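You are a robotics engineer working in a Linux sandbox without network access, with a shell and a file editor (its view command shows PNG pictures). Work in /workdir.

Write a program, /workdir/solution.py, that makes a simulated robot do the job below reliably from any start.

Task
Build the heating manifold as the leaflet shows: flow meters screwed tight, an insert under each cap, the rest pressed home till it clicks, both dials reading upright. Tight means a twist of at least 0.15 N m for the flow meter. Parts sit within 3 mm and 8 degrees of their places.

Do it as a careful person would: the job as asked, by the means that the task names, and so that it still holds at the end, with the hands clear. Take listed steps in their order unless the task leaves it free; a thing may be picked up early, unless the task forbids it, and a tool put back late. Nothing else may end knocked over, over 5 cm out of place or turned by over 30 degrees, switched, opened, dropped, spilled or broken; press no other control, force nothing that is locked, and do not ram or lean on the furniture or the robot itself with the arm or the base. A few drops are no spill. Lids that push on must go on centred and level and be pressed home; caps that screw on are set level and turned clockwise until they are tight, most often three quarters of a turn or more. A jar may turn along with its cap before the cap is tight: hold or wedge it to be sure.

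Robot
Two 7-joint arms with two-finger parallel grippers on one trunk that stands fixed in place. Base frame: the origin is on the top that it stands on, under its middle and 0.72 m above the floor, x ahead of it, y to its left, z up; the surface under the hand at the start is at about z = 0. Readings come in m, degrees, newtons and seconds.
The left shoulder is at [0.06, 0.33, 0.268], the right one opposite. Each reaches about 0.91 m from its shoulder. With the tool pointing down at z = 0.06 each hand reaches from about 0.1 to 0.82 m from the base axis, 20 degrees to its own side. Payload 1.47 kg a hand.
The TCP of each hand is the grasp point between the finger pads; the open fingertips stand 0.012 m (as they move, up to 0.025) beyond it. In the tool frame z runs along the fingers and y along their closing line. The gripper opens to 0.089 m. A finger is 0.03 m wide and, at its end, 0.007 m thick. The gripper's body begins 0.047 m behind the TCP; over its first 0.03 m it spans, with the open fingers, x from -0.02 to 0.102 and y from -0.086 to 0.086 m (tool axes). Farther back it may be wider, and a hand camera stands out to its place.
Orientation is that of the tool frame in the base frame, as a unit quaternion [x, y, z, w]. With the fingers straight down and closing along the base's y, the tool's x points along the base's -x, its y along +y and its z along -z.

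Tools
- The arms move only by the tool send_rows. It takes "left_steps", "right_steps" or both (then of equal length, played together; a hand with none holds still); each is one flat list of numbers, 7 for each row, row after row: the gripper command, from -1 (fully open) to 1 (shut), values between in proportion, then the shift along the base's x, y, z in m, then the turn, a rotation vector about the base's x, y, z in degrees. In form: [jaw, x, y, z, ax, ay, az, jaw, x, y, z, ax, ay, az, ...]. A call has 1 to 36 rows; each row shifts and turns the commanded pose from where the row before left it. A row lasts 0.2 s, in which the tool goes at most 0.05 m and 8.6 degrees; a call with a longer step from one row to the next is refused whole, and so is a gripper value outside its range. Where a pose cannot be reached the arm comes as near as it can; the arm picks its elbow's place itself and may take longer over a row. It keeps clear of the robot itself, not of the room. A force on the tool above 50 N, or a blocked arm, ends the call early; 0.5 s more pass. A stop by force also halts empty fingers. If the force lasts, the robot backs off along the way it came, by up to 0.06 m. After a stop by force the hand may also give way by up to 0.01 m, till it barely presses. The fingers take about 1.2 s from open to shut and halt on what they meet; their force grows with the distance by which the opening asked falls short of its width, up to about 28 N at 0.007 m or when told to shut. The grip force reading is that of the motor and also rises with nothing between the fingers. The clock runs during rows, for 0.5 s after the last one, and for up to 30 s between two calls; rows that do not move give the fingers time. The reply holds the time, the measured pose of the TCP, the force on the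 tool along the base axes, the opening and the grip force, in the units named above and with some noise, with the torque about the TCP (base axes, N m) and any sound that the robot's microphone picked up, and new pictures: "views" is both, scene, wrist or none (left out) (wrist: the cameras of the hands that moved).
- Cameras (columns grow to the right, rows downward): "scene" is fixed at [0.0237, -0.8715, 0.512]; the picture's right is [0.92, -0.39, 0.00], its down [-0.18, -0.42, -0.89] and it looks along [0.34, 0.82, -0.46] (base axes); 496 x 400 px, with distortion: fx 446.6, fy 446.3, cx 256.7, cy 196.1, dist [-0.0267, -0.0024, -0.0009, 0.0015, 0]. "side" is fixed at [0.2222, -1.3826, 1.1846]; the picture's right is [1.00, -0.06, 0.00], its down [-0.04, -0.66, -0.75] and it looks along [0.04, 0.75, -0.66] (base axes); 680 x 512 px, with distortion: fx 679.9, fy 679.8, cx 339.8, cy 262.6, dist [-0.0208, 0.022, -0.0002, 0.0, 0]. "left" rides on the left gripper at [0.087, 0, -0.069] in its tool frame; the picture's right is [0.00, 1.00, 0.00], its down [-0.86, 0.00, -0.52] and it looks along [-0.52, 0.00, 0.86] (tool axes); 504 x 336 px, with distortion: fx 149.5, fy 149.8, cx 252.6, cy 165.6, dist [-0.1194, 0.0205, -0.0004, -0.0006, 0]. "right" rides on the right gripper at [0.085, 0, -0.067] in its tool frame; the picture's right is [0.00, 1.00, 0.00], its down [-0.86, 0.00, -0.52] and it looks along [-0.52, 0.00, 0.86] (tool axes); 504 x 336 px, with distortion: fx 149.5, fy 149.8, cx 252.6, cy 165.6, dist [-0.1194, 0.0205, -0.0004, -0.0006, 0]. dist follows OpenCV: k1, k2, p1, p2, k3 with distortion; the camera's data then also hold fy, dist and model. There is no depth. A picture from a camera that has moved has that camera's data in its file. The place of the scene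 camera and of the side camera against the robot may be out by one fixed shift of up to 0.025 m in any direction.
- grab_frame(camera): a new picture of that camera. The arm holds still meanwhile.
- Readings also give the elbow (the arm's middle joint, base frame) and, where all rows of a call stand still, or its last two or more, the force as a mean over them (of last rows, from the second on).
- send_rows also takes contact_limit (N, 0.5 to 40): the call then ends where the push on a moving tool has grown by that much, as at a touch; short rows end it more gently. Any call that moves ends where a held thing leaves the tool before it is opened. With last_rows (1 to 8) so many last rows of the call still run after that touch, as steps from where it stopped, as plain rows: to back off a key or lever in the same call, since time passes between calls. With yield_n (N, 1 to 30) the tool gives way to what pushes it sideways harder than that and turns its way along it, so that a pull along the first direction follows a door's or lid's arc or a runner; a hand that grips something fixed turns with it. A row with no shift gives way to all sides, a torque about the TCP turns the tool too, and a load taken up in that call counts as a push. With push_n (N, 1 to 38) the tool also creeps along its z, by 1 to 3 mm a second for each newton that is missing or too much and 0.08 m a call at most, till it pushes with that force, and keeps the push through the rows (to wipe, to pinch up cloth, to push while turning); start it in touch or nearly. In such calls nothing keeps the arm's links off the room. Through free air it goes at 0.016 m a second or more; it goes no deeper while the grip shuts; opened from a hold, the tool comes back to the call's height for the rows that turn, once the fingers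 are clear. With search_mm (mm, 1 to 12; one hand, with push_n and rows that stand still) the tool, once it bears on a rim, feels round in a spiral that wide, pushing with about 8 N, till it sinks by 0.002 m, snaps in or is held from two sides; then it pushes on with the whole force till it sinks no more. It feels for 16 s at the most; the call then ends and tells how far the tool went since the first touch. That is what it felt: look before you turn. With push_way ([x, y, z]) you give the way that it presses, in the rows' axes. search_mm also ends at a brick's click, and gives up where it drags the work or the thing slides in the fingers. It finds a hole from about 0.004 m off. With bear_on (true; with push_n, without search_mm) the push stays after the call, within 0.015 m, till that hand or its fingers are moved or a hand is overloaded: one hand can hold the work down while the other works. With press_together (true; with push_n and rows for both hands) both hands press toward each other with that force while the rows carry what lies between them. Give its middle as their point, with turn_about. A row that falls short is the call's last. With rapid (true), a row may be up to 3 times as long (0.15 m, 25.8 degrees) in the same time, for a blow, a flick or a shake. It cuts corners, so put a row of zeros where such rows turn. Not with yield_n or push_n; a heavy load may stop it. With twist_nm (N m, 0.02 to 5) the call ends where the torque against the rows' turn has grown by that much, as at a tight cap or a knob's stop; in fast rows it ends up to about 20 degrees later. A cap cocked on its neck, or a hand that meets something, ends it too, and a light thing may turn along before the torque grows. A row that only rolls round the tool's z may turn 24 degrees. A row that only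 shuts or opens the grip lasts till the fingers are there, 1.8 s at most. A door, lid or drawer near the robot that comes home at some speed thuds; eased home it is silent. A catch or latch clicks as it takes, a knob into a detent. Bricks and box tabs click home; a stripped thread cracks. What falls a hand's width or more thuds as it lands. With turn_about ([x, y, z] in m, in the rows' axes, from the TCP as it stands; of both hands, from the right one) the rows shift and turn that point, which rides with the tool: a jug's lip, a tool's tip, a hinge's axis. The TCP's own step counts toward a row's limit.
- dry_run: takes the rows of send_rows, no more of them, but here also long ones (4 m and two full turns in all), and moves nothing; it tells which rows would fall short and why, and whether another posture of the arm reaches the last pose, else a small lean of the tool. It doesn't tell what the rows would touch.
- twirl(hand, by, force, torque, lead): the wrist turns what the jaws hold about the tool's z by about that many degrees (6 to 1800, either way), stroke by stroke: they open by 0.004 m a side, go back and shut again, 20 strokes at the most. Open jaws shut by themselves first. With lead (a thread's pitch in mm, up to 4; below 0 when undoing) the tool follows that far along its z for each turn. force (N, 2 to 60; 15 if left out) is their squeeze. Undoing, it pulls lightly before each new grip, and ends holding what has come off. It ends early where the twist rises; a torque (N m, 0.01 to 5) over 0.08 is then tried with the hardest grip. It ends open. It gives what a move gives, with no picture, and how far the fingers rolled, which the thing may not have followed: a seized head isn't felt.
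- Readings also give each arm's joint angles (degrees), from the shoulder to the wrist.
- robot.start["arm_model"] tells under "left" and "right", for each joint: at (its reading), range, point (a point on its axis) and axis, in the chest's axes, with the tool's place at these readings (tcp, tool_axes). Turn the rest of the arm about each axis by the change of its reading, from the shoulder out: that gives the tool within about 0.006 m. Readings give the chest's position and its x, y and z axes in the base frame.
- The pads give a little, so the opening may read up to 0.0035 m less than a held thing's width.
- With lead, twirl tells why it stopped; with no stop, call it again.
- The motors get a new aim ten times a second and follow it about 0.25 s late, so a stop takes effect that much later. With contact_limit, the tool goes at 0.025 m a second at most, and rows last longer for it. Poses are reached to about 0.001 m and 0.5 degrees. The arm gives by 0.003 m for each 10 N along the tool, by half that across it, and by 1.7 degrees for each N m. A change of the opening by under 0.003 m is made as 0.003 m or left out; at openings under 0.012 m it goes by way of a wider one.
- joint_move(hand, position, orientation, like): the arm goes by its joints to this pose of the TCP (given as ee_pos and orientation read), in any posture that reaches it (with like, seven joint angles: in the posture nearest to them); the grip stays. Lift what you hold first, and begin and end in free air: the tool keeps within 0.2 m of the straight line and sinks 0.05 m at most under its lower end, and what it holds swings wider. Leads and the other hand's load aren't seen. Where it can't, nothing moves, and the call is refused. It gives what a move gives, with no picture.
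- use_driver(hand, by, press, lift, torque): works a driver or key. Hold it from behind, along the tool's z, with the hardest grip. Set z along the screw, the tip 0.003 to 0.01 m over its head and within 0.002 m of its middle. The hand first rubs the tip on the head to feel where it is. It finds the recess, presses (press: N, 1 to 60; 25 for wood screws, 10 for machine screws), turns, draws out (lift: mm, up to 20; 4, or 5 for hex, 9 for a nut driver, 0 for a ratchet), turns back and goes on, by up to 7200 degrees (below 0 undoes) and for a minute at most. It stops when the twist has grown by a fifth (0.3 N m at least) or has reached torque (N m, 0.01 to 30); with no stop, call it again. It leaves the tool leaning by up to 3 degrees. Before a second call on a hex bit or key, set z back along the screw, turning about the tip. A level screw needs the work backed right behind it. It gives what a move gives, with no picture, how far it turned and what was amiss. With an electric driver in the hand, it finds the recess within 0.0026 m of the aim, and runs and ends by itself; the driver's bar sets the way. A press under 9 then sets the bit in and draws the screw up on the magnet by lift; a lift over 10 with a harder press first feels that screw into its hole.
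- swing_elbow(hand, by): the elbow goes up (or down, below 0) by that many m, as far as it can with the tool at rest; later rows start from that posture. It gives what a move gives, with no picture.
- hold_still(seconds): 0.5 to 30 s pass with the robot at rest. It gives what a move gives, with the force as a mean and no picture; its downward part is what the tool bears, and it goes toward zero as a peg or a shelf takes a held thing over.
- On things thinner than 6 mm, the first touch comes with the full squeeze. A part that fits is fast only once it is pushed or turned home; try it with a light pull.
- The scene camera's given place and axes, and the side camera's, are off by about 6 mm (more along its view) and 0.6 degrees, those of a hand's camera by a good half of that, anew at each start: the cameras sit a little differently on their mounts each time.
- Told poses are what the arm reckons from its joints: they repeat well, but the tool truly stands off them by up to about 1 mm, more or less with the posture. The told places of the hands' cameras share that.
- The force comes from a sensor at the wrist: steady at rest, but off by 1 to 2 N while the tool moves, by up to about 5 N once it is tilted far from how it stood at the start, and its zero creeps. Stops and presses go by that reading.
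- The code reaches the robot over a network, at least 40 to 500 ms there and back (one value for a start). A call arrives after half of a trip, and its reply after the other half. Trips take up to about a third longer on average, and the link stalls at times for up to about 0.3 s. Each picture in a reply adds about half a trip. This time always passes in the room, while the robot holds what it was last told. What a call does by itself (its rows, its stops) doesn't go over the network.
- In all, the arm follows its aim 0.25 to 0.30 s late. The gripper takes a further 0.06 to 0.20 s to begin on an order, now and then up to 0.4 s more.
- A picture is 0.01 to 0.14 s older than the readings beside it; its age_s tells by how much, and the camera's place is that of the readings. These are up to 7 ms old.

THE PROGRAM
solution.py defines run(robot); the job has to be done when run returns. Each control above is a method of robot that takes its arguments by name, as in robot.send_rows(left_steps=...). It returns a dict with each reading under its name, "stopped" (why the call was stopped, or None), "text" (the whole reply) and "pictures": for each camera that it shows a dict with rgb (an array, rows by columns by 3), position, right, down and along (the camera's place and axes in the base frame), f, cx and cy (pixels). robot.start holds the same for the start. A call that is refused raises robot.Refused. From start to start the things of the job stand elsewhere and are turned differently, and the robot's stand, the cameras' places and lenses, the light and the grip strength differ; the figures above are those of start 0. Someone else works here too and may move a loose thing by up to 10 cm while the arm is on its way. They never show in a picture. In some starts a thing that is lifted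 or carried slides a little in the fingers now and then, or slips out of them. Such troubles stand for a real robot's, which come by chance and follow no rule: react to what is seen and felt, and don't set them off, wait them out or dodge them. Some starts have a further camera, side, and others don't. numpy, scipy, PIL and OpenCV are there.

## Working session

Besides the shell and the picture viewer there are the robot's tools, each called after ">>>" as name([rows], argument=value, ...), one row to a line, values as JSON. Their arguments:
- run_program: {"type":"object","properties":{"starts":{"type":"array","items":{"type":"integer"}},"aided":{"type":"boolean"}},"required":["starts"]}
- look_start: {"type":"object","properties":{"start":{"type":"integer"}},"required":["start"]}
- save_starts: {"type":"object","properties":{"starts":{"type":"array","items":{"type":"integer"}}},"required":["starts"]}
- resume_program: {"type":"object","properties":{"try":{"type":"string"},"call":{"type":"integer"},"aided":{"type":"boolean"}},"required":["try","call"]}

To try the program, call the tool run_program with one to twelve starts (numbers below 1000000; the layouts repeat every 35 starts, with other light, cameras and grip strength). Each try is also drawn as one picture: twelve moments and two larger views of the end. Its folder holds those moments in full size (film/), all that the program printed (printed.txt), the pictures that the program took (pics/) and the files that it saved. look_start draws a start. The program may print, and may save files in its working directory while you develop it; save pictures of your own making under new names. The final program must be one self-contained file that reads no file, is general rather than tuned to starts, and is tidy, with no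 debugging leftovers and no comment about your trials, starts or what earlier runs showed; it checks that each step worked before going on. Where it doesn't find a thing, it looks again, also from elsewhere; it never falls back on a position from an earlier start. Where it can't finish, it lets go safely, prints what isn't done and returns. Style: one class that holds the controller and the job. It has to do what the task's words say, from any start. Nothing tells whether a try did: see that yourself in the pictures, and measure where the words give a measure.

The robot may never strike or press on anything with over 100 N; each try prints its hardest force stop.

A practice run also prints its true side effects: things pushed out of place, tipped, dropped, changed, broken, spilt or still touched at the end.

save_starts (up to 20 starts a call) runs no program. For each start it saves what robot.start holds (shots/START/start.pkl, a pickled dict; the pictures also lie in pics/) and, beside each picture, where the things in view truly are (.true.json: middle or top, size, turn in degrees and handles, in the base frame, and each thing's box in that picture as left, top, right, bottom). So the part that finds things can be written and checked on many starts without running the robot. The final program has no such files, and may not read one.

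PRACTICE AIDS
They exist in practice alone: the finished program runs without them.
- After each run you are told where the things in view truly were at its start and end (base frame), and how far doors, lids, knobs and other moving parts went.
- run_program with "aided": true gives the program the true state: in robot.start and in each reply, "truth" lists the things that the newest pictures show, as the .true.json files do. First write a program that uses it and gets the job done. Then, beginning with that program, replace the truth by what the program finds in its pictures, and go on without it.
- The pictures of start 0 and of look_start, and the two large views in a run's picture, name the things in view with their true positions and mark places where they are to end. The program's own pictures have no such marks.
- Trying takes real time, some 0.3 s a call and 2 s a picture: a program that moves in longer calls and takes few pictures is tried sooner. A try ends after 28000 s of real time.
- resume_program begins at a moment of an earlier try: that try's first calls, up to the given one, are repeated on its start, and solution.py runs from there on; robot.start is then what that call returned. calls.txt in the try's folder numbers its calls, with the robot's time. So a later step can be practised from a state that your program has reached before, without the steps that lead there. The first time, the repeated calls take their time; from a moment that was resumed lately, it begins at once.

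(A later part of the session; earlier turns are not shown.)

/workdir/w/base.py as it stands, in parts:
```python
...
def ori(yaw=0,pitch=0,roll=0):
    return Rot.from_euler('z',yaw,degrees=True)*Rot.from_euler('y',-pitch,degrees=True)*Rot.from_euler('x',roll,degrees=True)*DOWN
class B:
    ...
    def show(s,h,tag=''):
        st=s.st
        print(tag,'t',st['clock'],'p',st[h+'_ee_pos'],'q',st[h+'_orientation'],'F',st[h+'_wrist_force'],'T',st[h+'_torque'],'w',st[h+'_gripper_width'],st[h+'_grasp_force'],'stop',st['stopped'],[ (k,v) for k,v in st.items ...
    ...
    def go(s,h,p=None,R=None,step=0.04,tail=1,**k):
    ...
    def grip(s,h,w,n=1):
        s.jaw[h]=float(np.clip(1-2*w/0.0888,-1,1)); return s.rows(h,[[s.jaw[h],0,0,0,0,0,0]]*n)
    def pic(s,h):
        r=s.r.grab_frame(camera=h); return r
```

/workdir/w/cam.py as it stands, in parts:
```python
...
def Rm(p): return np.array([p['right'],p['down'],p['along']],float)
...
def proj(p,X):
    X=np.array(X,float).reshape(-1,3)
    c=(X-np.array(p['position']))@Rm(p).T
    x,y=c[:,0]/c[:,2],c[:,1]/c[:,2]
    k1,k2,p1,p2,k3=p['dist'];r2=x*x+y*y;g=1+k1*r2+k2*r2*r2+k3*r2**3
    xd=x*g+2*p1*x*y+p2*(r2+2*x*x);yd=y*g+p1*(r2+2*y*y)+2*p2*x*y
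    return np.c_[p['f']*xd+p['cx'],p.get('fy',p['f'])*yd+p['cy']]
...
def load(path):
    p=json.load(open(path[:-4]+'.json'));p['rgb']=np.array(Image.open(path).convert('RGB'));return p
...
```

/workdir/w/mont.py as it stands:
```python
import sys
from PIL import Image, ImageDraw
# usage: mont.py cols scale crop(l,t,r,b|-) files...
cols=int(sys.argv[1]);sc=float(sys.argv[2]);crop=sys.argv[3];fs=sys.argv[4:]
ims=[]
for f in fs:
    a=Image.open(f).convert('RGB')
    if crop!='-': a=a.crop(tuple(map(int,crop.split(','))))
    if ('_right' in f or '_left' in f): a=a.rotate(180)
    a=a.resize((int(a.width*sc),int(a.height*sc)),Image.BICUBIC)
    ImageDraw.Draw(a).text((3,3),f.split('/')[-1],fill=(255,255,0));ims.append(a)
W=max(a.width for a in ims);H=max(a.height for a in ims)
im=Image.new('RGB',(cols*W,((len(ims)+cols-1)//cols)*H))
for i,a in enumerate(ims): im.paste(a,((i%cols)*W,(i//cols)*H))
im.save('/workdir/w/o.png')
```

View /workdir/w/o1.png

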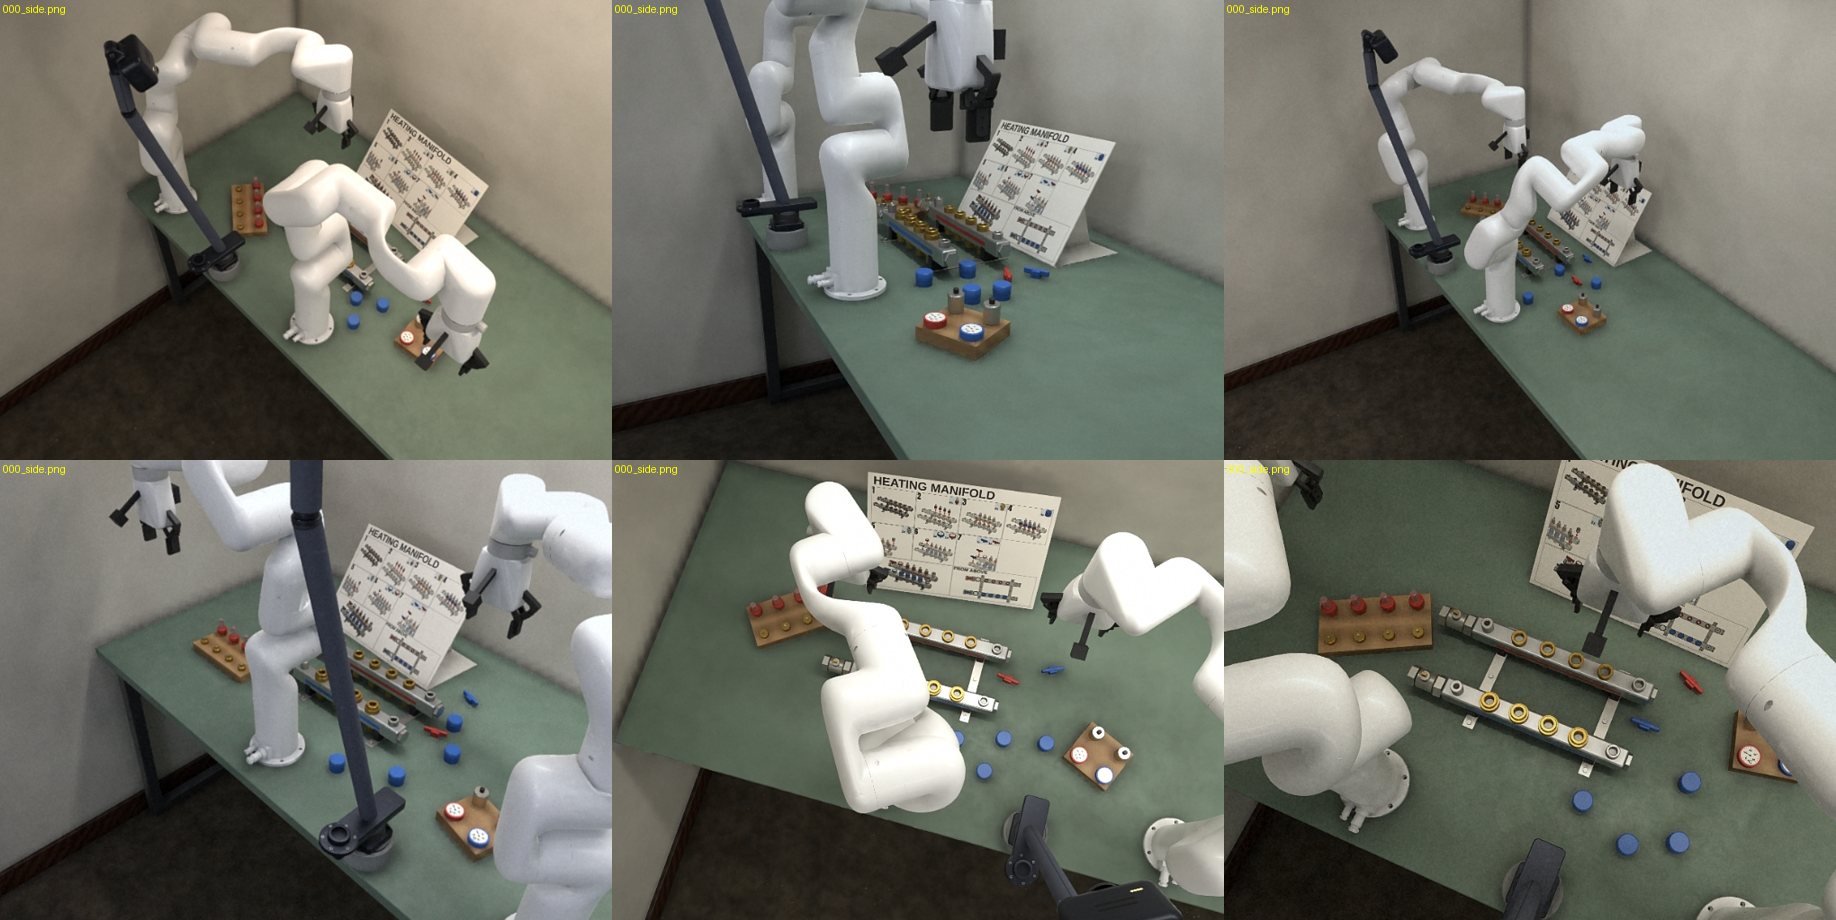

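View /workdir/w/o.png

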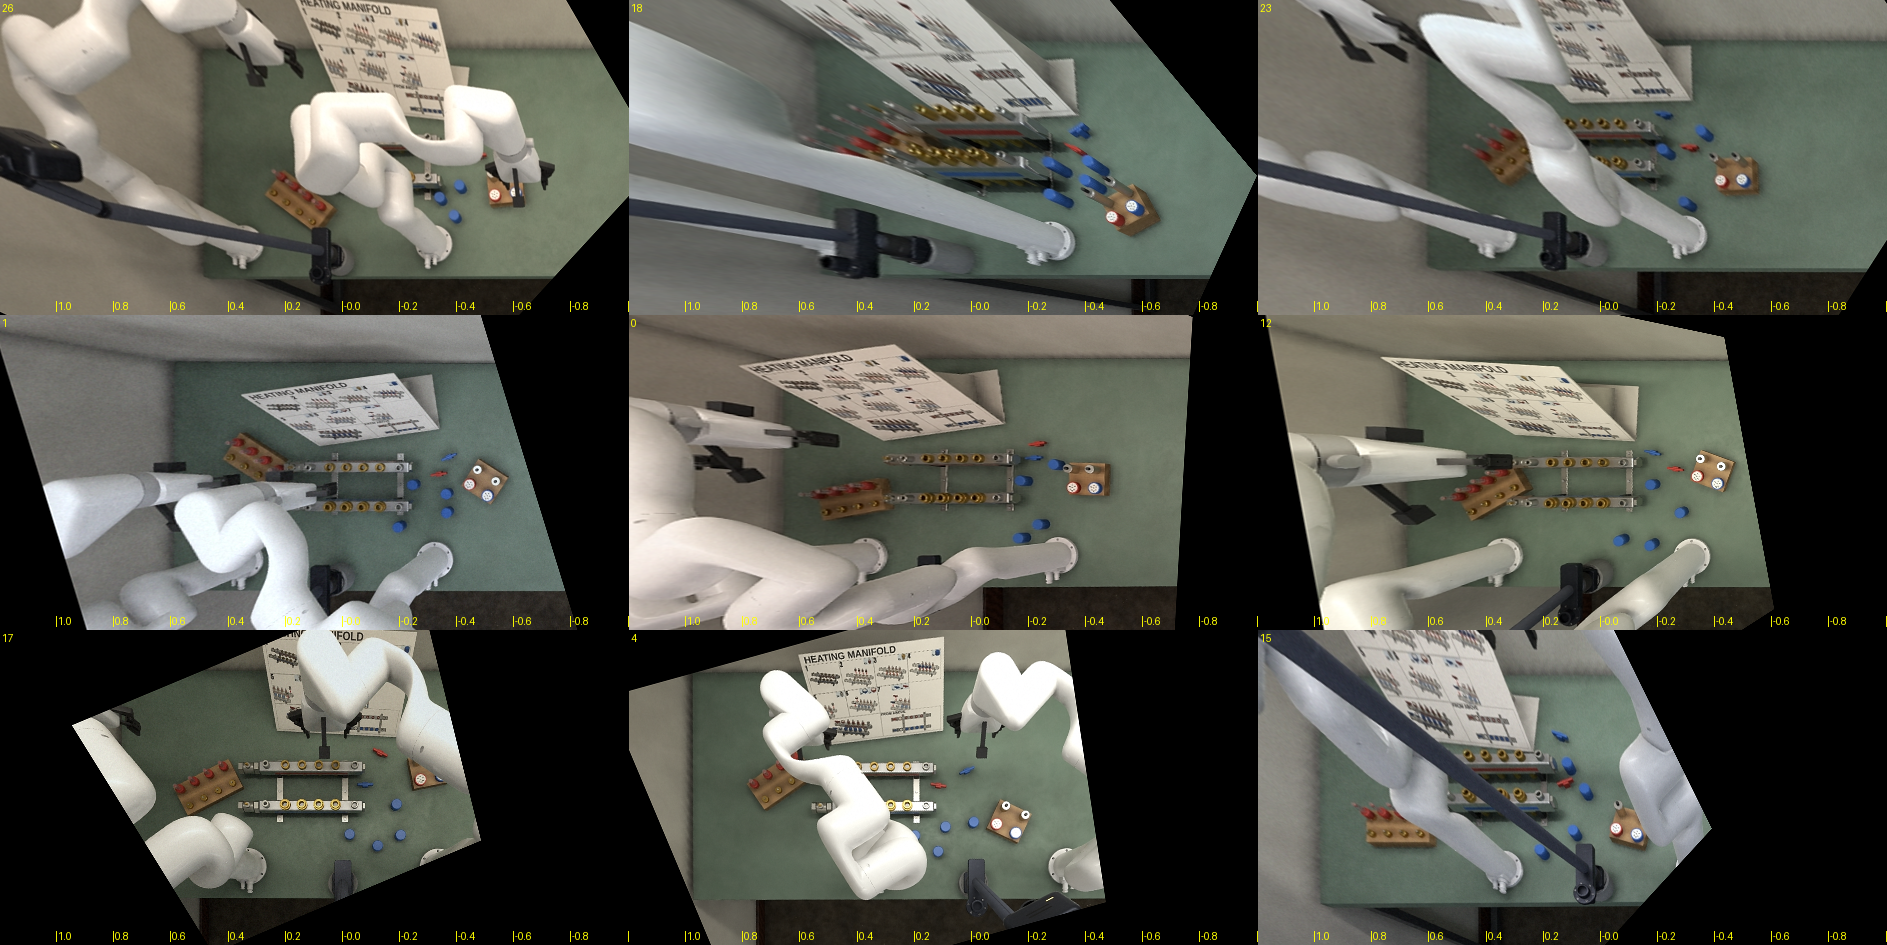

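```bash
cd /workdir/w; cat >> base.py <<'E'

class Arm:
    def __init__(s,m,chest):
        s.at=np.array(m['at']);s.rng=np.array(m['range']);s.P=np.array(m['point'])+chest;s.A=np.array(m['axis'],float)
        s.A/=np.linalg.norm(s.A,axis=1)[:,None]
        s.tcp=np.array(m['tcp'])+chest;s.R=np.array(m['tool_axes']).T
        s.sg=np.sign(s.A[0,2])
    def fk(s,q):
        R=np.eye(3);t=np.zeros(3);P=[];A=[]
        Rs=Rot.from_rotvec(s.A*np.radians(np.array(q)-s.at)[:,None]).as_matrix()
        for i in range(7):
            P.append(R@s.P[i]+t);A.append(R@s.A[i])
            t=t+R@(s.P[i]-Rs[i]@s.P[i]);R=R@Rs[i]
        return R@s.tcp+t,R@s.R,np.array(P),np.array(A)
    def ik(s,p,R,q3=0):
        R=R.as_matrix();p=np.array(p,float)
        az=np.degrees(np.arctan2(*(p-s.P[0])[1::-1]))
        yaw=np.degrees(np.arctan2(-R[1,0],-R[0,0]))
        q=np.array([s.sg*az,0,q3,100,0,80,(s.sg*(az-yaw))%360-180.])
        idx=[0,1,3,4,5,6]
        for it in range(60):
            x,Rq,P,A=s.fk(q)
            e=np.r_[p-x,0.3*Rot.from_matrix(R@Rq.T).as_rotvec()]
            if np.linalg.norm(e)<2e-4: return q
            J=np.c_[np.cross(A,x-P),0.3*A].T[:,idx]
            d=np.degrees(J.T@np.linalg.solve(J@J.T+1e-4*np.eye(6),e))
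            q[idx]+=d*min(1,20/np.abs(d).max());q=np.clip(q,s.rng[:,0],s.rng[:,1])
        return None
def arms(st): return {h:Arm(st['arm_model'][h],np.array(st['chest position'])) for h in('left','right')}
def jm(b,h,p,R):
    q=arms(b.r.start if 'arm_model' in b.r.start else b.st0)[h].ik(p,R)
    b.st=b.r.joint_move(hand=h,position=[float(x) for x in p],orientation=[float(x) for x in R.as_quat()],like=[float(x) for x in q])
    print('jm',h,q.round(0),b.st[h+'_joint angles'],b.st['clock'],b.st['stopped'])
E
python3 - <<'E'
from base import *
np.set_printoptions(precision=3,suppress=True,linewidth=150)
st=pickle.load(open('../shots/0/start.pkl','rb'))
A=arms(st)
for s in (3,5,18):
    s2=pickle.load(open(f'../shots/{s}/start.pkl','rb'))
    for h in A: print(A[h].fk(s2[h+'_joint angles'])[0],s2[h+'_ee_pos'],A[h].fk(s2[h+'_joint angles'])[2][3],s2[h+'_elbow'])
a=A['right']
for z in (0.015,0.09,0.2,0.3):
  for r in (0.1,0.13,0.16,0.2,0.25,0.3,0.4,0.5,0.6,0.66,0.7,0.72):
    q=a.ik([0.06+r,-0.33,z],ori(180))
    print(z,r,None if q is None else (q.round(0),a.fk(q)[2][3],a.fk(q)[2][5]))
print(A['left'].ik([0.3,0.1,0.1],ori(90)))
E
```

```text
[0.068 0.73  0.345] [0.0685, 0.7301, 0.3452] [0.057 0.305 0.565] [0.057, 0.304, 0.5649]
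[0.463 0.014 0.279] [0.4627, 0.0136, 0.2789] [ 0.143 -0.269  0.547] [0.1428, -0.269, 0.547]
[0.362 0.367 0.359] [0.3614, 0.3665, 0.3595] [0.025 0.564 0.449] [0.026, 0.5641, 0.4492]
[ 0.386 -0.066  0.307] [0.3863, -0.0664, 0.3066] [ 0.054 -0.333  0.566] [0.0541, -0.333, 0.5661]
[0.463 0.002 0.32 ] [0.4627, 0.0019, 0.3192] [0.134 0.275 0.551] [0.1348, 0.2751, 0.5512]
[ 0.076 -0.73   0.378] [0.0757, -0.7303, 0.3783] [ 0.048 -0.309  0.565] [0.048, -0.309, 0.5651]
0.015 0.1 None
0.015 0.13 None
0.015 0.16 None
0.015 0.2 None
0.015 0.25 (array([ -0., -11.,   0., 173.,  -0.,  17.,  -0.]), array([ 0.058, -0.33 ,  0.566]), array([ 0.234, -0.33 ,  0.262]))
0.015 0.3 (array([ -0.,  -2.,   0., 164.,  -0.,  18.,  -0.]), array([ 0.103, -0.33 ,  0.563]), array([ 0.284, -0.33 ,  0.262]))
0.015 0.4 (array([ -0.,  12.,   0., 144.,  -0.,  24.,  -0.]), array([ 0.174, -0.33 ,  0.543]), array([ 0.384, -0.33 ,  0.262]))
0.015 0.5 (array([ -0.,  26.,   0., 122.,   0.,  32.,  -0.]), array([ 0.234, -0.33 ,  0.509]), array([ 0.484, -0.33 ,  0.262]))
0.015 0.6 (array([-0., 41.,  0., 95.,  0., 44., -0.]), array([ 0.291, -0.33 ,  0.456]), array([ 0.584, -0.33 ,  0.262]))
0.015 0.66 (array([-0., 52.,  0., 75.,  0., 53., -0.]), array([ 0.324, -0.33 ,  0.406]), array([ 0.644, -0.33 ,  0.262]))
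0.015 0.7 (array([-0., 63.,  0., 55.,  0., 62., -0.]), array([ 0.345, -0.33 ,  0.354]), array([ 0.684, -0.33 ,  0.262]))
0.015 0.72 (array([-0., 73.,  0., 37.,  0., 70., -0.]), array([ 0.355, -0.33 ,  0.305]), array([ 0.704, -0.33 ,  0.262]))
0.09 0.1 None
0.09 0.13 None
0.09 0.16 None
0.09 0.2 (array([ -0., -49.,   0., 179.,  -0.,  50.,  -0.]), array([-0.127, -0.33 ,  0.499]), array([ 0.184, -0.33 ,  0.337]))
0.09 0.25 (array([ -0., -32.,   0., 171.,  -0.,  41.,  -0.]), array([-0.049, -0.33 ,  0.545]), array([ 0.234, -0.33 ,  0.337]))
0.09 0.3 (array([ -0., -19.,   0., 162.,  -0.,  37.,  -0.]), array([ 0.015, -0.33 ,  0.562]), array([ 0.284, -0.33 ,  0.337]))
0.09 0.4 (array([ -0.,   0.,   0., 142.,  -0.,  38.,  -0.]), array([ 0.113, -0.33 ,  0.561]), array([ 0.384, -0.33 ,  0.337]))
0.09 0.5 (array([ -0.,  16.,   0., 120.,   0.,  43.,  -0.]), array([ 0.193, -0.33 ,  0.534]), array([ 0.484, -0.33 ,  0.337]))
0.09 0.6 (array([-0., 33.,  0., 94.,  0., 53., -0.]), array([ 0.265, -0.33 ,  0.484]), array([ 0.584, -0.33 ,  0.337]))
0.09 0.66 (array([-0., 46.,  0., 73.,  0., 61., -0.]), array([ 0.307, -0.33 ,  0.435]), array([ 0.644, -0.33 ,  0.337]))
0.09 0.7 (array([-0., 58.,  0., 52.,  0., 70., -0.]), array([ 0.335, -0.33 ,  0.381]), array([ 0.684, -0.33 ,  0.337]))
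0.09 0.72 (array([-0., 70.,  0., 30.,  0., 80., -0.]), array([ 0.353, -0.33 ,  0.321]), array([ 0.704, -0.33 ,  0.337]))
0.2 0.1 (array([ -0., -94.,   0., 172.,   0., 102.,  -0.]), array([-0.236, -0.329,  0.302]), array([ 0.084, -0.33 ,  0.447]))
0.2 0.13 (array([ -0., -83.,   0., 171.,   0.,  92.,  -0.]), array([-0.225, -0.33 ,  0.355]), array([ 0.114, -0.33 ,  0.447]))
0.2 0.16 (array([ -0., -73.,   0., 169.,   0.,  84.,  -0.]), array([-0.205, -0.33 ,  0.404]), array([ 0.144, -0.33 ,  0.447]))
0.2 0.2 (array([ -0., -60.,   0., 165.,   0.,  75.,  -0.]), array([-0.167, -0.33 ,  0.461]), array([ 0.184, -0.33 ,  0.447]))
0.2 0.25 (array([ -0., -45.,   0., 159.,   0.,  67.,  -0.]), array([-0.111, -0.33 ,  0.512]), array([ 0.234, -0.33 ,  0.447]))
0.2 0.3 (array([ -0., -33.,   0., 151.,   0.,  61.,  -0.]), array([-0.054, -0.33 ,  0.543]), array([ 0.284, -0.33 ,  0.447]))
0.2 0.4 (array([ -0., -11.,   0., 134.,   0.,  57.,  -0.]), array([ 0.053, -0.33 ,  0.566]), array([ 0.384, -0.33 ,  0.447]))
0.2 0.5 (array([ -0.,   7.,   0., 113.,   0.,  60.,  -0.]), array([ 0.149, -0.33 ,  0.552]), array([ 0.484, -0.33 ,  0.447]))
0.2 0.6 (array([-0., 27.,  0., 86.,  0., 67., -0.]), array([ 0.238, -0.33 ,  0.507]), array([ 0.584, -0.33 ,  0.447]))
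0.2 0.66 (array([-0., 41.,  0., 63.,  0., 76., -0.]), array([ 0.293, -0.33 ,  0.453]), array([ 0.644, -0.33 ,  0.447]))
0.2 0.7 (array([-0., 64.,  0., 23.,  0., 93., -0.]), array([ 0.346, -0.33 ,  0.351]), array([ 0.684, -0.33 ,  0.447]))
0.2 0.72 None
0.3 0.1 (array([ -0., -80.,   0., 153.,   0., 107.,  -0.]), array([-0.22 , -0.329,  0.37 ]), array([ 0.084, -0.33 ,  0.547]))
0.3 0.13 (array([ -0., -73.,   0., 152.,   0., 102.,  -0.]), array([-0.206, -0.33 ,  0.402]), array([ 0.114, -0.33 ,  0.547]))
0.3 0.16 (array([ -0., -67.,   0., 150.,   0.,  96.,  -0.]), array([-0.188, -0.33 ,  0.433]), array([ 0.144, -0.33 ,  0.547]))
0.3 0.2 (array([ -0., -57.,   0., 148.,   0.,  90.,  -0.]), array([-0.159, -0.33 ,  0.47 ]), array([ 0.184, -0.33 ,  0.547]))
0.3 0.25 (array([ -0., -46.,   0., 143.,   0.,  83.,  -0.]), array([-0.115, -0.33 ,  0.509]), array([ 0.234, -0.33 ,  0.547]))
0.3 0.3 (array([ -0., -35.,   0., 137.,   0.,  79.,  -0.]), array([-0.067, -0.33 ,  0.537]), array([ 0.284, -0.33 ,  0.547]))
0.3 0.4 (array([ -0., -15.,   0., 121.,   0.,  74.,  -0.]), array([ 0.033, -0.33 ,  0.564]), array([ 0.384, -0.33 ,  0.547]))
0.3 0.5 (array([ -0.,   4.,   0., 100.,   0.,  76.,  -0.]), array([ 0.133, -0.33 ,  0.557]), array([ 0.484, -0.33 ,  0.547]))
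0.3 0.6 (array([-0., 26.,  0., 71.,  0., 83., -0.]), array([ 0.235, -0.33 ,  0.509]), array([ 0.584, -0.33 ,  0.547]))
0.3 0.66 (array([-0., 50.,  0., 32.,  0., 99., -0.]), array([ 0.317, -0.33 ,  0.418]), array([ 0.644, -0.33 ,  0.547]))
0.3 0.7 None
0.3 0.72 None
[ 43.778 -13.714   0.    154.891  -0.006  38.82  -46.209]
```

```bash
cd /workdir; cat w/base.py > solution.py; cat >> solution.py <<'E'
def run(robot):
    b=B(robot)
    L,h='left','right'
    jm(b,L,[0.40,0.16,0.33],ori(90))
    jm(b,h,[0.42,-0.2,0.3],ori(180))
    # gripper photos
    b.go(L,[0.40,0.15,0.33],ori(90)); 
    b.go(L,[0.40,0.10,0.27],ori(90,-25)); b.show(L); b.pic(L)
    for w in (0.04,0.0):
        b.grip(h,w); b.show(h); b.pic(L)
    b.go(h,None,ori(270)); b.pic(L); b.grip(h,0.0888); b.pic(L)
    jm(b,L,[0.46,0.40,0.35],ori(180))
    b.go(h,[0.42,0,0.3],ori(180))
    BL=np.array([0.469,0.274,0]);u=np.array([0.058,-0.416,0])/0.42;v=np.array([0.147,0.018,0.259])/0.298;n=np.cross(u,v);n*=-np.sign(n[0])
    R=Rot.from_euler('z',8,degrees=True)*Rot.from_euler('y',-50,degrees=True)*ori(180)
    for vv,us in ((0.17,(0.36,0.26,0.16,0.06)),(0.10,(0.06,0.16,0.26))):
        for uu in us:
            b.go(h,BL+u*uu+v*vv+n*0.035,R); b.show(h); b.pic(h)
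    b.go(h,[0.45,0,0.2],ori(180))
    for uu in (0.31,0.11):
        b.go(h,BL+u*uu+v*0.02+n*0.0+[-0.05,0,0.10],Rot.from_euler('y',-35,degrees=True)*ori(180)); b.show(h); b.pic(h)
    b.go(h,[0.36,0,0.2],ori(180))
    for yaw,x,ys in ((180,0.25,(0.19,0.08,-0.03,-0.13)),(180,0.36,(-0.13,-0.03,0.08,0.19)),(270,0.34,(0.15,0.05,-0.05,-0.17))):
        for y in ys:
            b.go(h,[x,y,0.12],ori(yaw)); b.show(h); print(b.st['right_joint angles']); b.pic(h)
    b.go(h,[0.4,-0.3,0.3],ori(180))
    b.go(L,[0.40,0.3,0.2],ori(90))
    for y in (0.27,0.17,0.07,-0.03,-0.1):
        b.go(L,[0.34,y,0.12],ori(90)); b.show(L); print(b.st['left_joint angles']); b.pic(L)
    print(b.st['text'])
    for r in (0.25,0.22,0.19,0.16,0.13):
        print(r,robot.dry_run(right_steps=[-1,0.06+r-0.4,-0.03,0,0,0,0,-1,0,0,-0.27,0,0,0])['text'])
E
```

```text
(no output)
```

>>> run_program(starts=[0])

```text
start 0: the program ran to its end; ended at 113 s after 76 calls; force stops 0; side effects: none; picture: runs/005_start0/film.png
truly, at the start (base frame, m): valve insert middle [0.213, 0.435, 0.024], turned -80.0 degrees; valve insert middle [0.222, 0.381, 0.024], turned -80.0 degrees; valve insert middle [0.232, 0.327, 0.024], turned -80.0 degrees; valve insert middle [0.242, 0.273, 0.024], turned -80.0 degrees; flow meter middle [0.272, 0.446, 0.044], turned -80.0 degrees; blue valve cap middle [0.121, -0.211, 0.015], turned -55.0 degrees; flow meter middle [0.281, 0.392, 0.044], turned -80.0 degrees; blue valve cap middle [0.168, -0.277, 0.015], turned -72.0 degrees; flow meter middle [0.291, 0.338, 0.044], turned -80.0 degrees; blue valve cap middle [0.373, -0.331, 0.015], turned -66.0 degrees; flow meter middle [0.301, 0.284, 0.044], turned -80.0 degrees; blue valve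 cap middle [0.318, -0.218, 0.015], turned -97.0 degrees; air vent middle [0.355, -0.408, 0.043], turned -92.0 degrees; red thermometer middle [0.293, -0.406, 0.023], turned -92.0 degrees; red handle middle [0.446, -0.265, 0.01], turned -82.0 degrees; air vent middle [0.353, -0.48, 0.043], turned -92.0 degrees
truly, at the end (base frame, m): valve insert middle [0.213, 0.435, 0.024], turned -80.0 degrees; valve insert middle [0.222, 0.381, 0.024], turned -80.0 degrees; valve insert middle [0.232, 0.327, 0.024], turned -80.0 degrees; valve insert middle [0.242, 0.273, 0.024], turned -80.0 degrees; flow meter middle [0.272, 0.446, 0.044], turned -80.0 degrees; blue valve cap middle [0.121, -0.211, 0.015], turned -55.0 degrees; flow meter middle [0.281, 0.392, 0.044], turned -80.0 degrees; blue valve cap middle [0.168, -0.277, 0.015], turned -72.0 degrees; flow meter middle [0.291, 0.338, 0.044], turned -80.0 degrees; blue valve cap middle [0.373, -0.331, 0.015], turned -66.0 degrees; flow meter middle [0.301, 0.284, 0.044], turned -80.0 degrees; blue valve cap middle [0.318, -0.218, 0.015], turned -97.0 degrees; air vent middle [0.355, -0.408, 0.043], turned -92.0 degrees; red thermometer middle [0.293, -0.406, 0.023], turned -92.0 degrees; red handle middle [0.446, -0.265, 0.01], turned -82.0 degrees; air vent middle [0.353, -0.48, 0.043], turned -92.0 degrees
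11.4, 46.5, -28.1]
 t 87.6 p [0.3404, -0.05, 0.1203] q [0.708, 0.707, -0.001, -0.001] F [0.1, 0.1, 0.4] T [-0.01, 0.03, 0.0] w 0.0888 0.0 stop None []
[3.1, -5.9, 41.7, 141.1, 5.9, 43.5, -49.6]
 t 90.3 p [0.34, -0.1699, 0.1208] q [0.708, 0.707, -0.001, -0.002] F [-0.1, -0.1, 0.6] T [0.02, -0.01, 0.0] w 0.0888 0.0 stop None []
[1.0, -21.5, 29.7, 154.9, 15.1, 45.1, -71.8]
 t 99.9 p [0.3392, 0.27, 0.1196] q [0.708, -0.707, 0.002, -0.001] F [0.0, 0.1, 0.5] T [-0.02, -0.01, 0.0] w 0.0888 0.1 stop None []
[12.8, -27.6, -0.7, 162.3, -0.5, 45.1, -77.4]
 t 102.4 p [0.3399, 0.1695, 0.1194] q [0.708, -0.706, 0.001, 0.001] F [0.4, 0.1, 0.2] T [-0.02, 0.04, 0.0] w 0.0888 0.1 stop None []
[20.7, -19.1, 9.4, 155.5, 4.7, 43.4, -63.7]
 t 104.8 p [0.3402, 0.0699, 0.1208] q [-0.705, 0.709, 0.001, 0.001] F [0.4, 0.0, 0.1] T [-0.02, 0.05, 0.0] w 0.0888 0.1 stop None []
[25.0, -7.3, 17.9, 143.9, 3.2, 43.1, -49.8]
 t 107.3 p [0.3404, -0.0305, 0.1202] q [0.708, -0.706, 0.0, 0.003] F [0.0, 0.3, -0.3] T [-0.05, 0.0, 0.0] w 0.0888 0.0 stop None []
[29.2, 6.6, 23.1, 128.9, -3.1, 45.1, -35.4]
 t 109.5 p [0.3395, -0.0995, 0.1195] q [-0.706, 0.708, -0.001, 0.003] F [0.3, 0.6, -0.2] T [-0.09, 0.03, 0.0] w 0.0888 0.1 stop None []
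[34.4, 16.9, 24.0, 116.0, -9.4, 48.8, -26.4]
clock: 109.5
left_ee_pos: [0.3395, -0.0995, 0.1195]
left_orientation: [-0.706, 0.708, -0.001, 0.003]
left_wrist_force: [0.3, 0.6, -0.2]
left_torque: [-0.09, 0.03, 0.0]
left_gripper_width: 0.0888
left_grasp_force: 0.1
left_joint angles: [34.4, 16.9, 24.0, 116.0, -9.4, 48.8, -26.4]
left_elbow: [0.1561, 0.238, 0.5338]
right_ee_pos: [0.3995, -0.2994, 0.2992]
right_orientation: [1.0, 0.004, 0.0, 0.002]
right_wrist_force: [-0.3, 0.2, 0.5]
right_torque: [-0.02, -0.05, 0.0]
right_gripper_width: 0.0888
right_grasp_force: 0.1
right_joint angles: [-26.7, -30.4, 25.3, 130.5, 12.6, 77.8, -7.7]
right_elbow: [-0.026, -0.2621, 0.545]
left joints allow a turn about the tool's z of: [180.0, -210.0]
chest position: [-0.0001, 0.0001, 0.268]
chest axes: [[1.0, -0.0001, 0.0], [0.0001, 1.0, 0.0], [0.0, 0.0, 1.0]]
0.25 every row is in reach
0.22 every row is in reach
0.19 every row is in reach
0.16 right hand would fall short: row 2 (row 2: joint 2, 4 at its end (1 is at the shoulder); short by 0.035 m and 0.0 degrees; another posture of the arm reaches the last pose)
0.13 right hand would fall short: row 2 (row 2: joint 2, 4 at its end (1 is at the shoulder); short by 0.08 m and 0.0 degrees; another posture of the arm reaches the last pose)
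```

```bash
cd /workdir/w; P=../runs/005_start0; grep -E "^jm|leant|stop [^N]" $P/printed.txt | cut -c1-200; ls $P/pics | grep png | tr '\n' ' '; F=($(ls $P/pics/*.png | tail -n +5)); python3 mont.py 3 1.2 - ${F[@]:0:5}; cp o.png o1.png; cat > leaf.py <<'E'
from cam import *
import sys
BL=np.array([0.469,0.274,0]);u=np.array([0.058,-0.416,0])/0.42;v=np.array([0.146,0.018,0.26])/0.298
U,V=np.meshgrid(np.arange(-0.005,0.43,0.00023),np.arange(0.305,-0.005,-0.00023))
X=BL+U[...,None]*u+V[...,None]*v
best=np.full(U.shape,-1e9);out=np.zeros(U.shape+(3,),np.uint8)
for f in sys.argv[1:]:
    p=load(f);uv=proj(p,X).astype(np.float32).reshape(*U.shape,2)
    c=(X-p['position'])@Rm(p).T
    ok=(uv[...,1]>2)&(uv[...,1]<185)&(uv[...,0]>2)&(uv[...,0]<500)&(c[...,2]>0.3*np.linalg.norm(c,axis=2))
    sc=np.where(ok,-np.linalg.norm(c,axis=2),-1e9)
    im=cv2.remap(p['rgb'],uv[...,0],uv[...,1],cv2.INTER_CUBIC)
    m=sc>best;out[m]=im[m];best[m]=sc[m]
out=cv2.addWeighted(out,2.2,cv2.GaussianBlur(out,(0,0),4),-1.0,0)
Image.fromarray(out).save('o.png')
E
python3 leaf.py ${F[@]:5:9}
```

```text
jm left [ 27. -19.   0. 119.  -0.  80. -63.] [26.6, -19.0, 0.0, 119.2, -0.1, 79.9, -63.4] 2.5 None
jm right [ 20. -19.   0. 124.   0.  75.  20.] [17.6, -18.6, 1.9, 124.0, 0.8, 74.6, 19.2] 6.8 None
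jm left [-10. -14.   0. 112.  -0.  82. -10.] [-8.4, -13.8, -1.4, 111.4, -0.3, 82.5, -9.8] 25.9 None
000_left.png 000_right.png 000_scene.png 000_side.png 006_left.png 009_left.png 011_left.png 014_left.png 016_left.png 022_right.png 024_right.png 027_right.png 029_right.png 031_right.png 034_right.png 036_right.png 041_right.png 043_right.png 047_right.png 049_right.png 052_right.png 054_right.png 057_right.png 059_right.png 062_right.png 064_right.png 067_right.png 069_right.png 071_right.png 074_right.png 080_left.png 082_left.png 084_left.png 087_left.png 089_left.png 
```

View /workdir/w/o1.png

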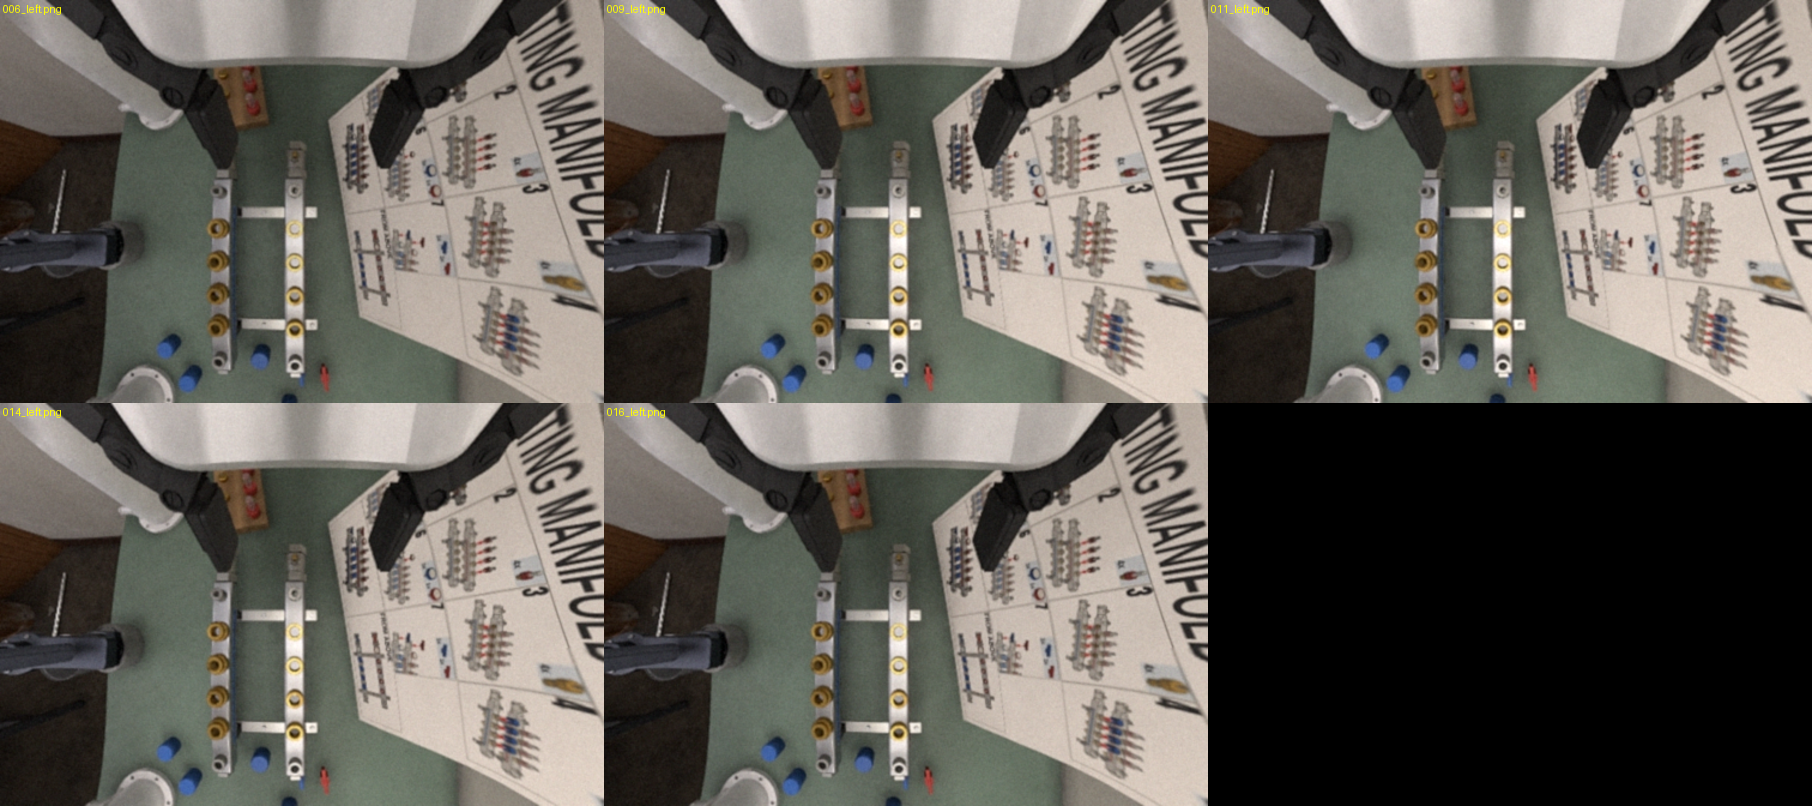

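View /workdir/w/o.png

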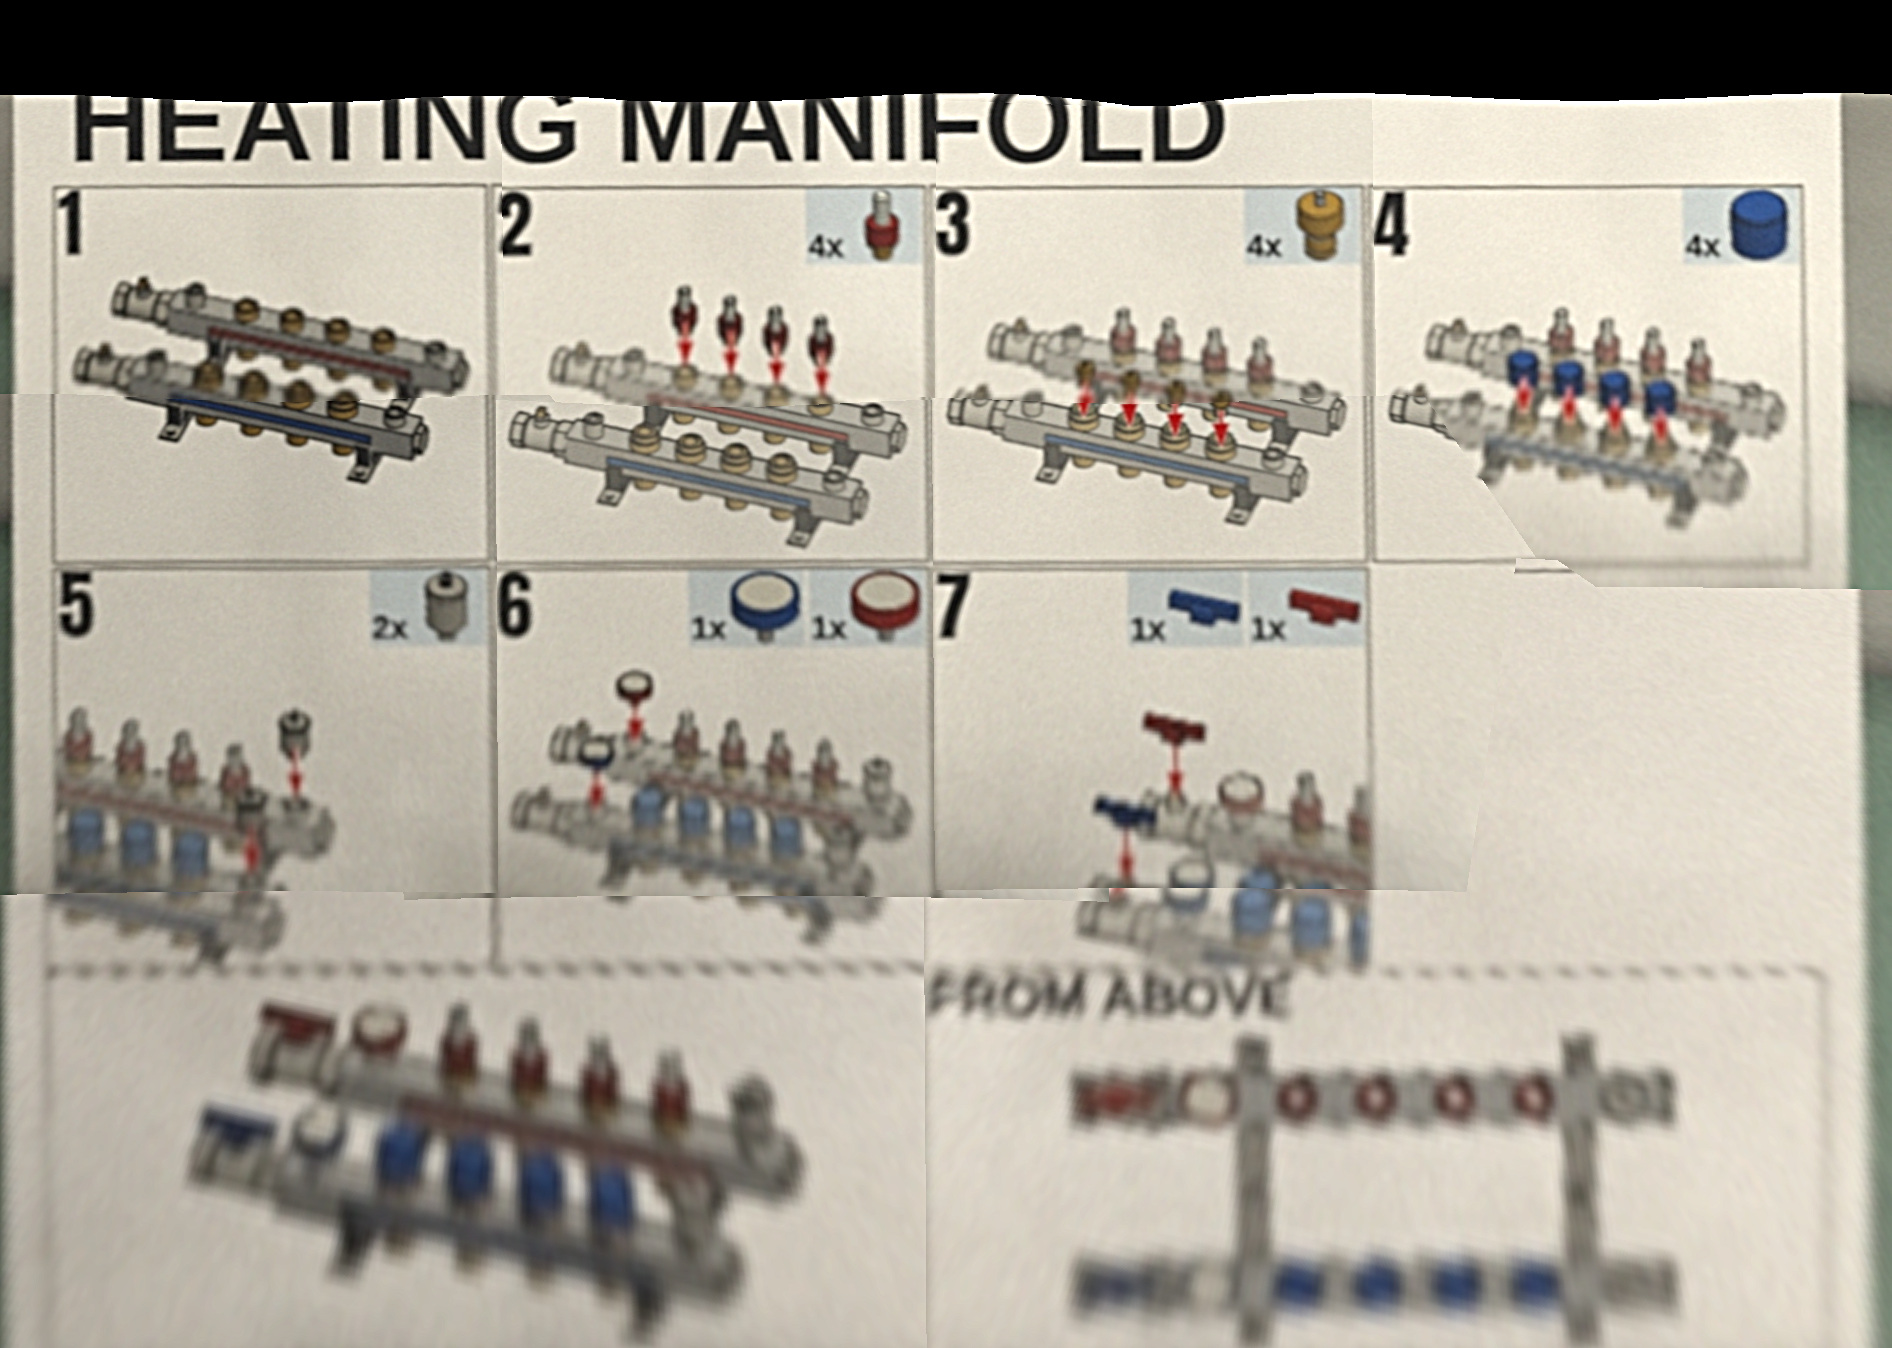

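```bash
cd /workdir/w; P=../runs/005_start0/pics; python3 mont.py 2 1.9 0,0,504,200 $P/{047,052,054,057,062,064,067,071}_right.png $P/{080,089}_left.png
```

```text
(no output)
```

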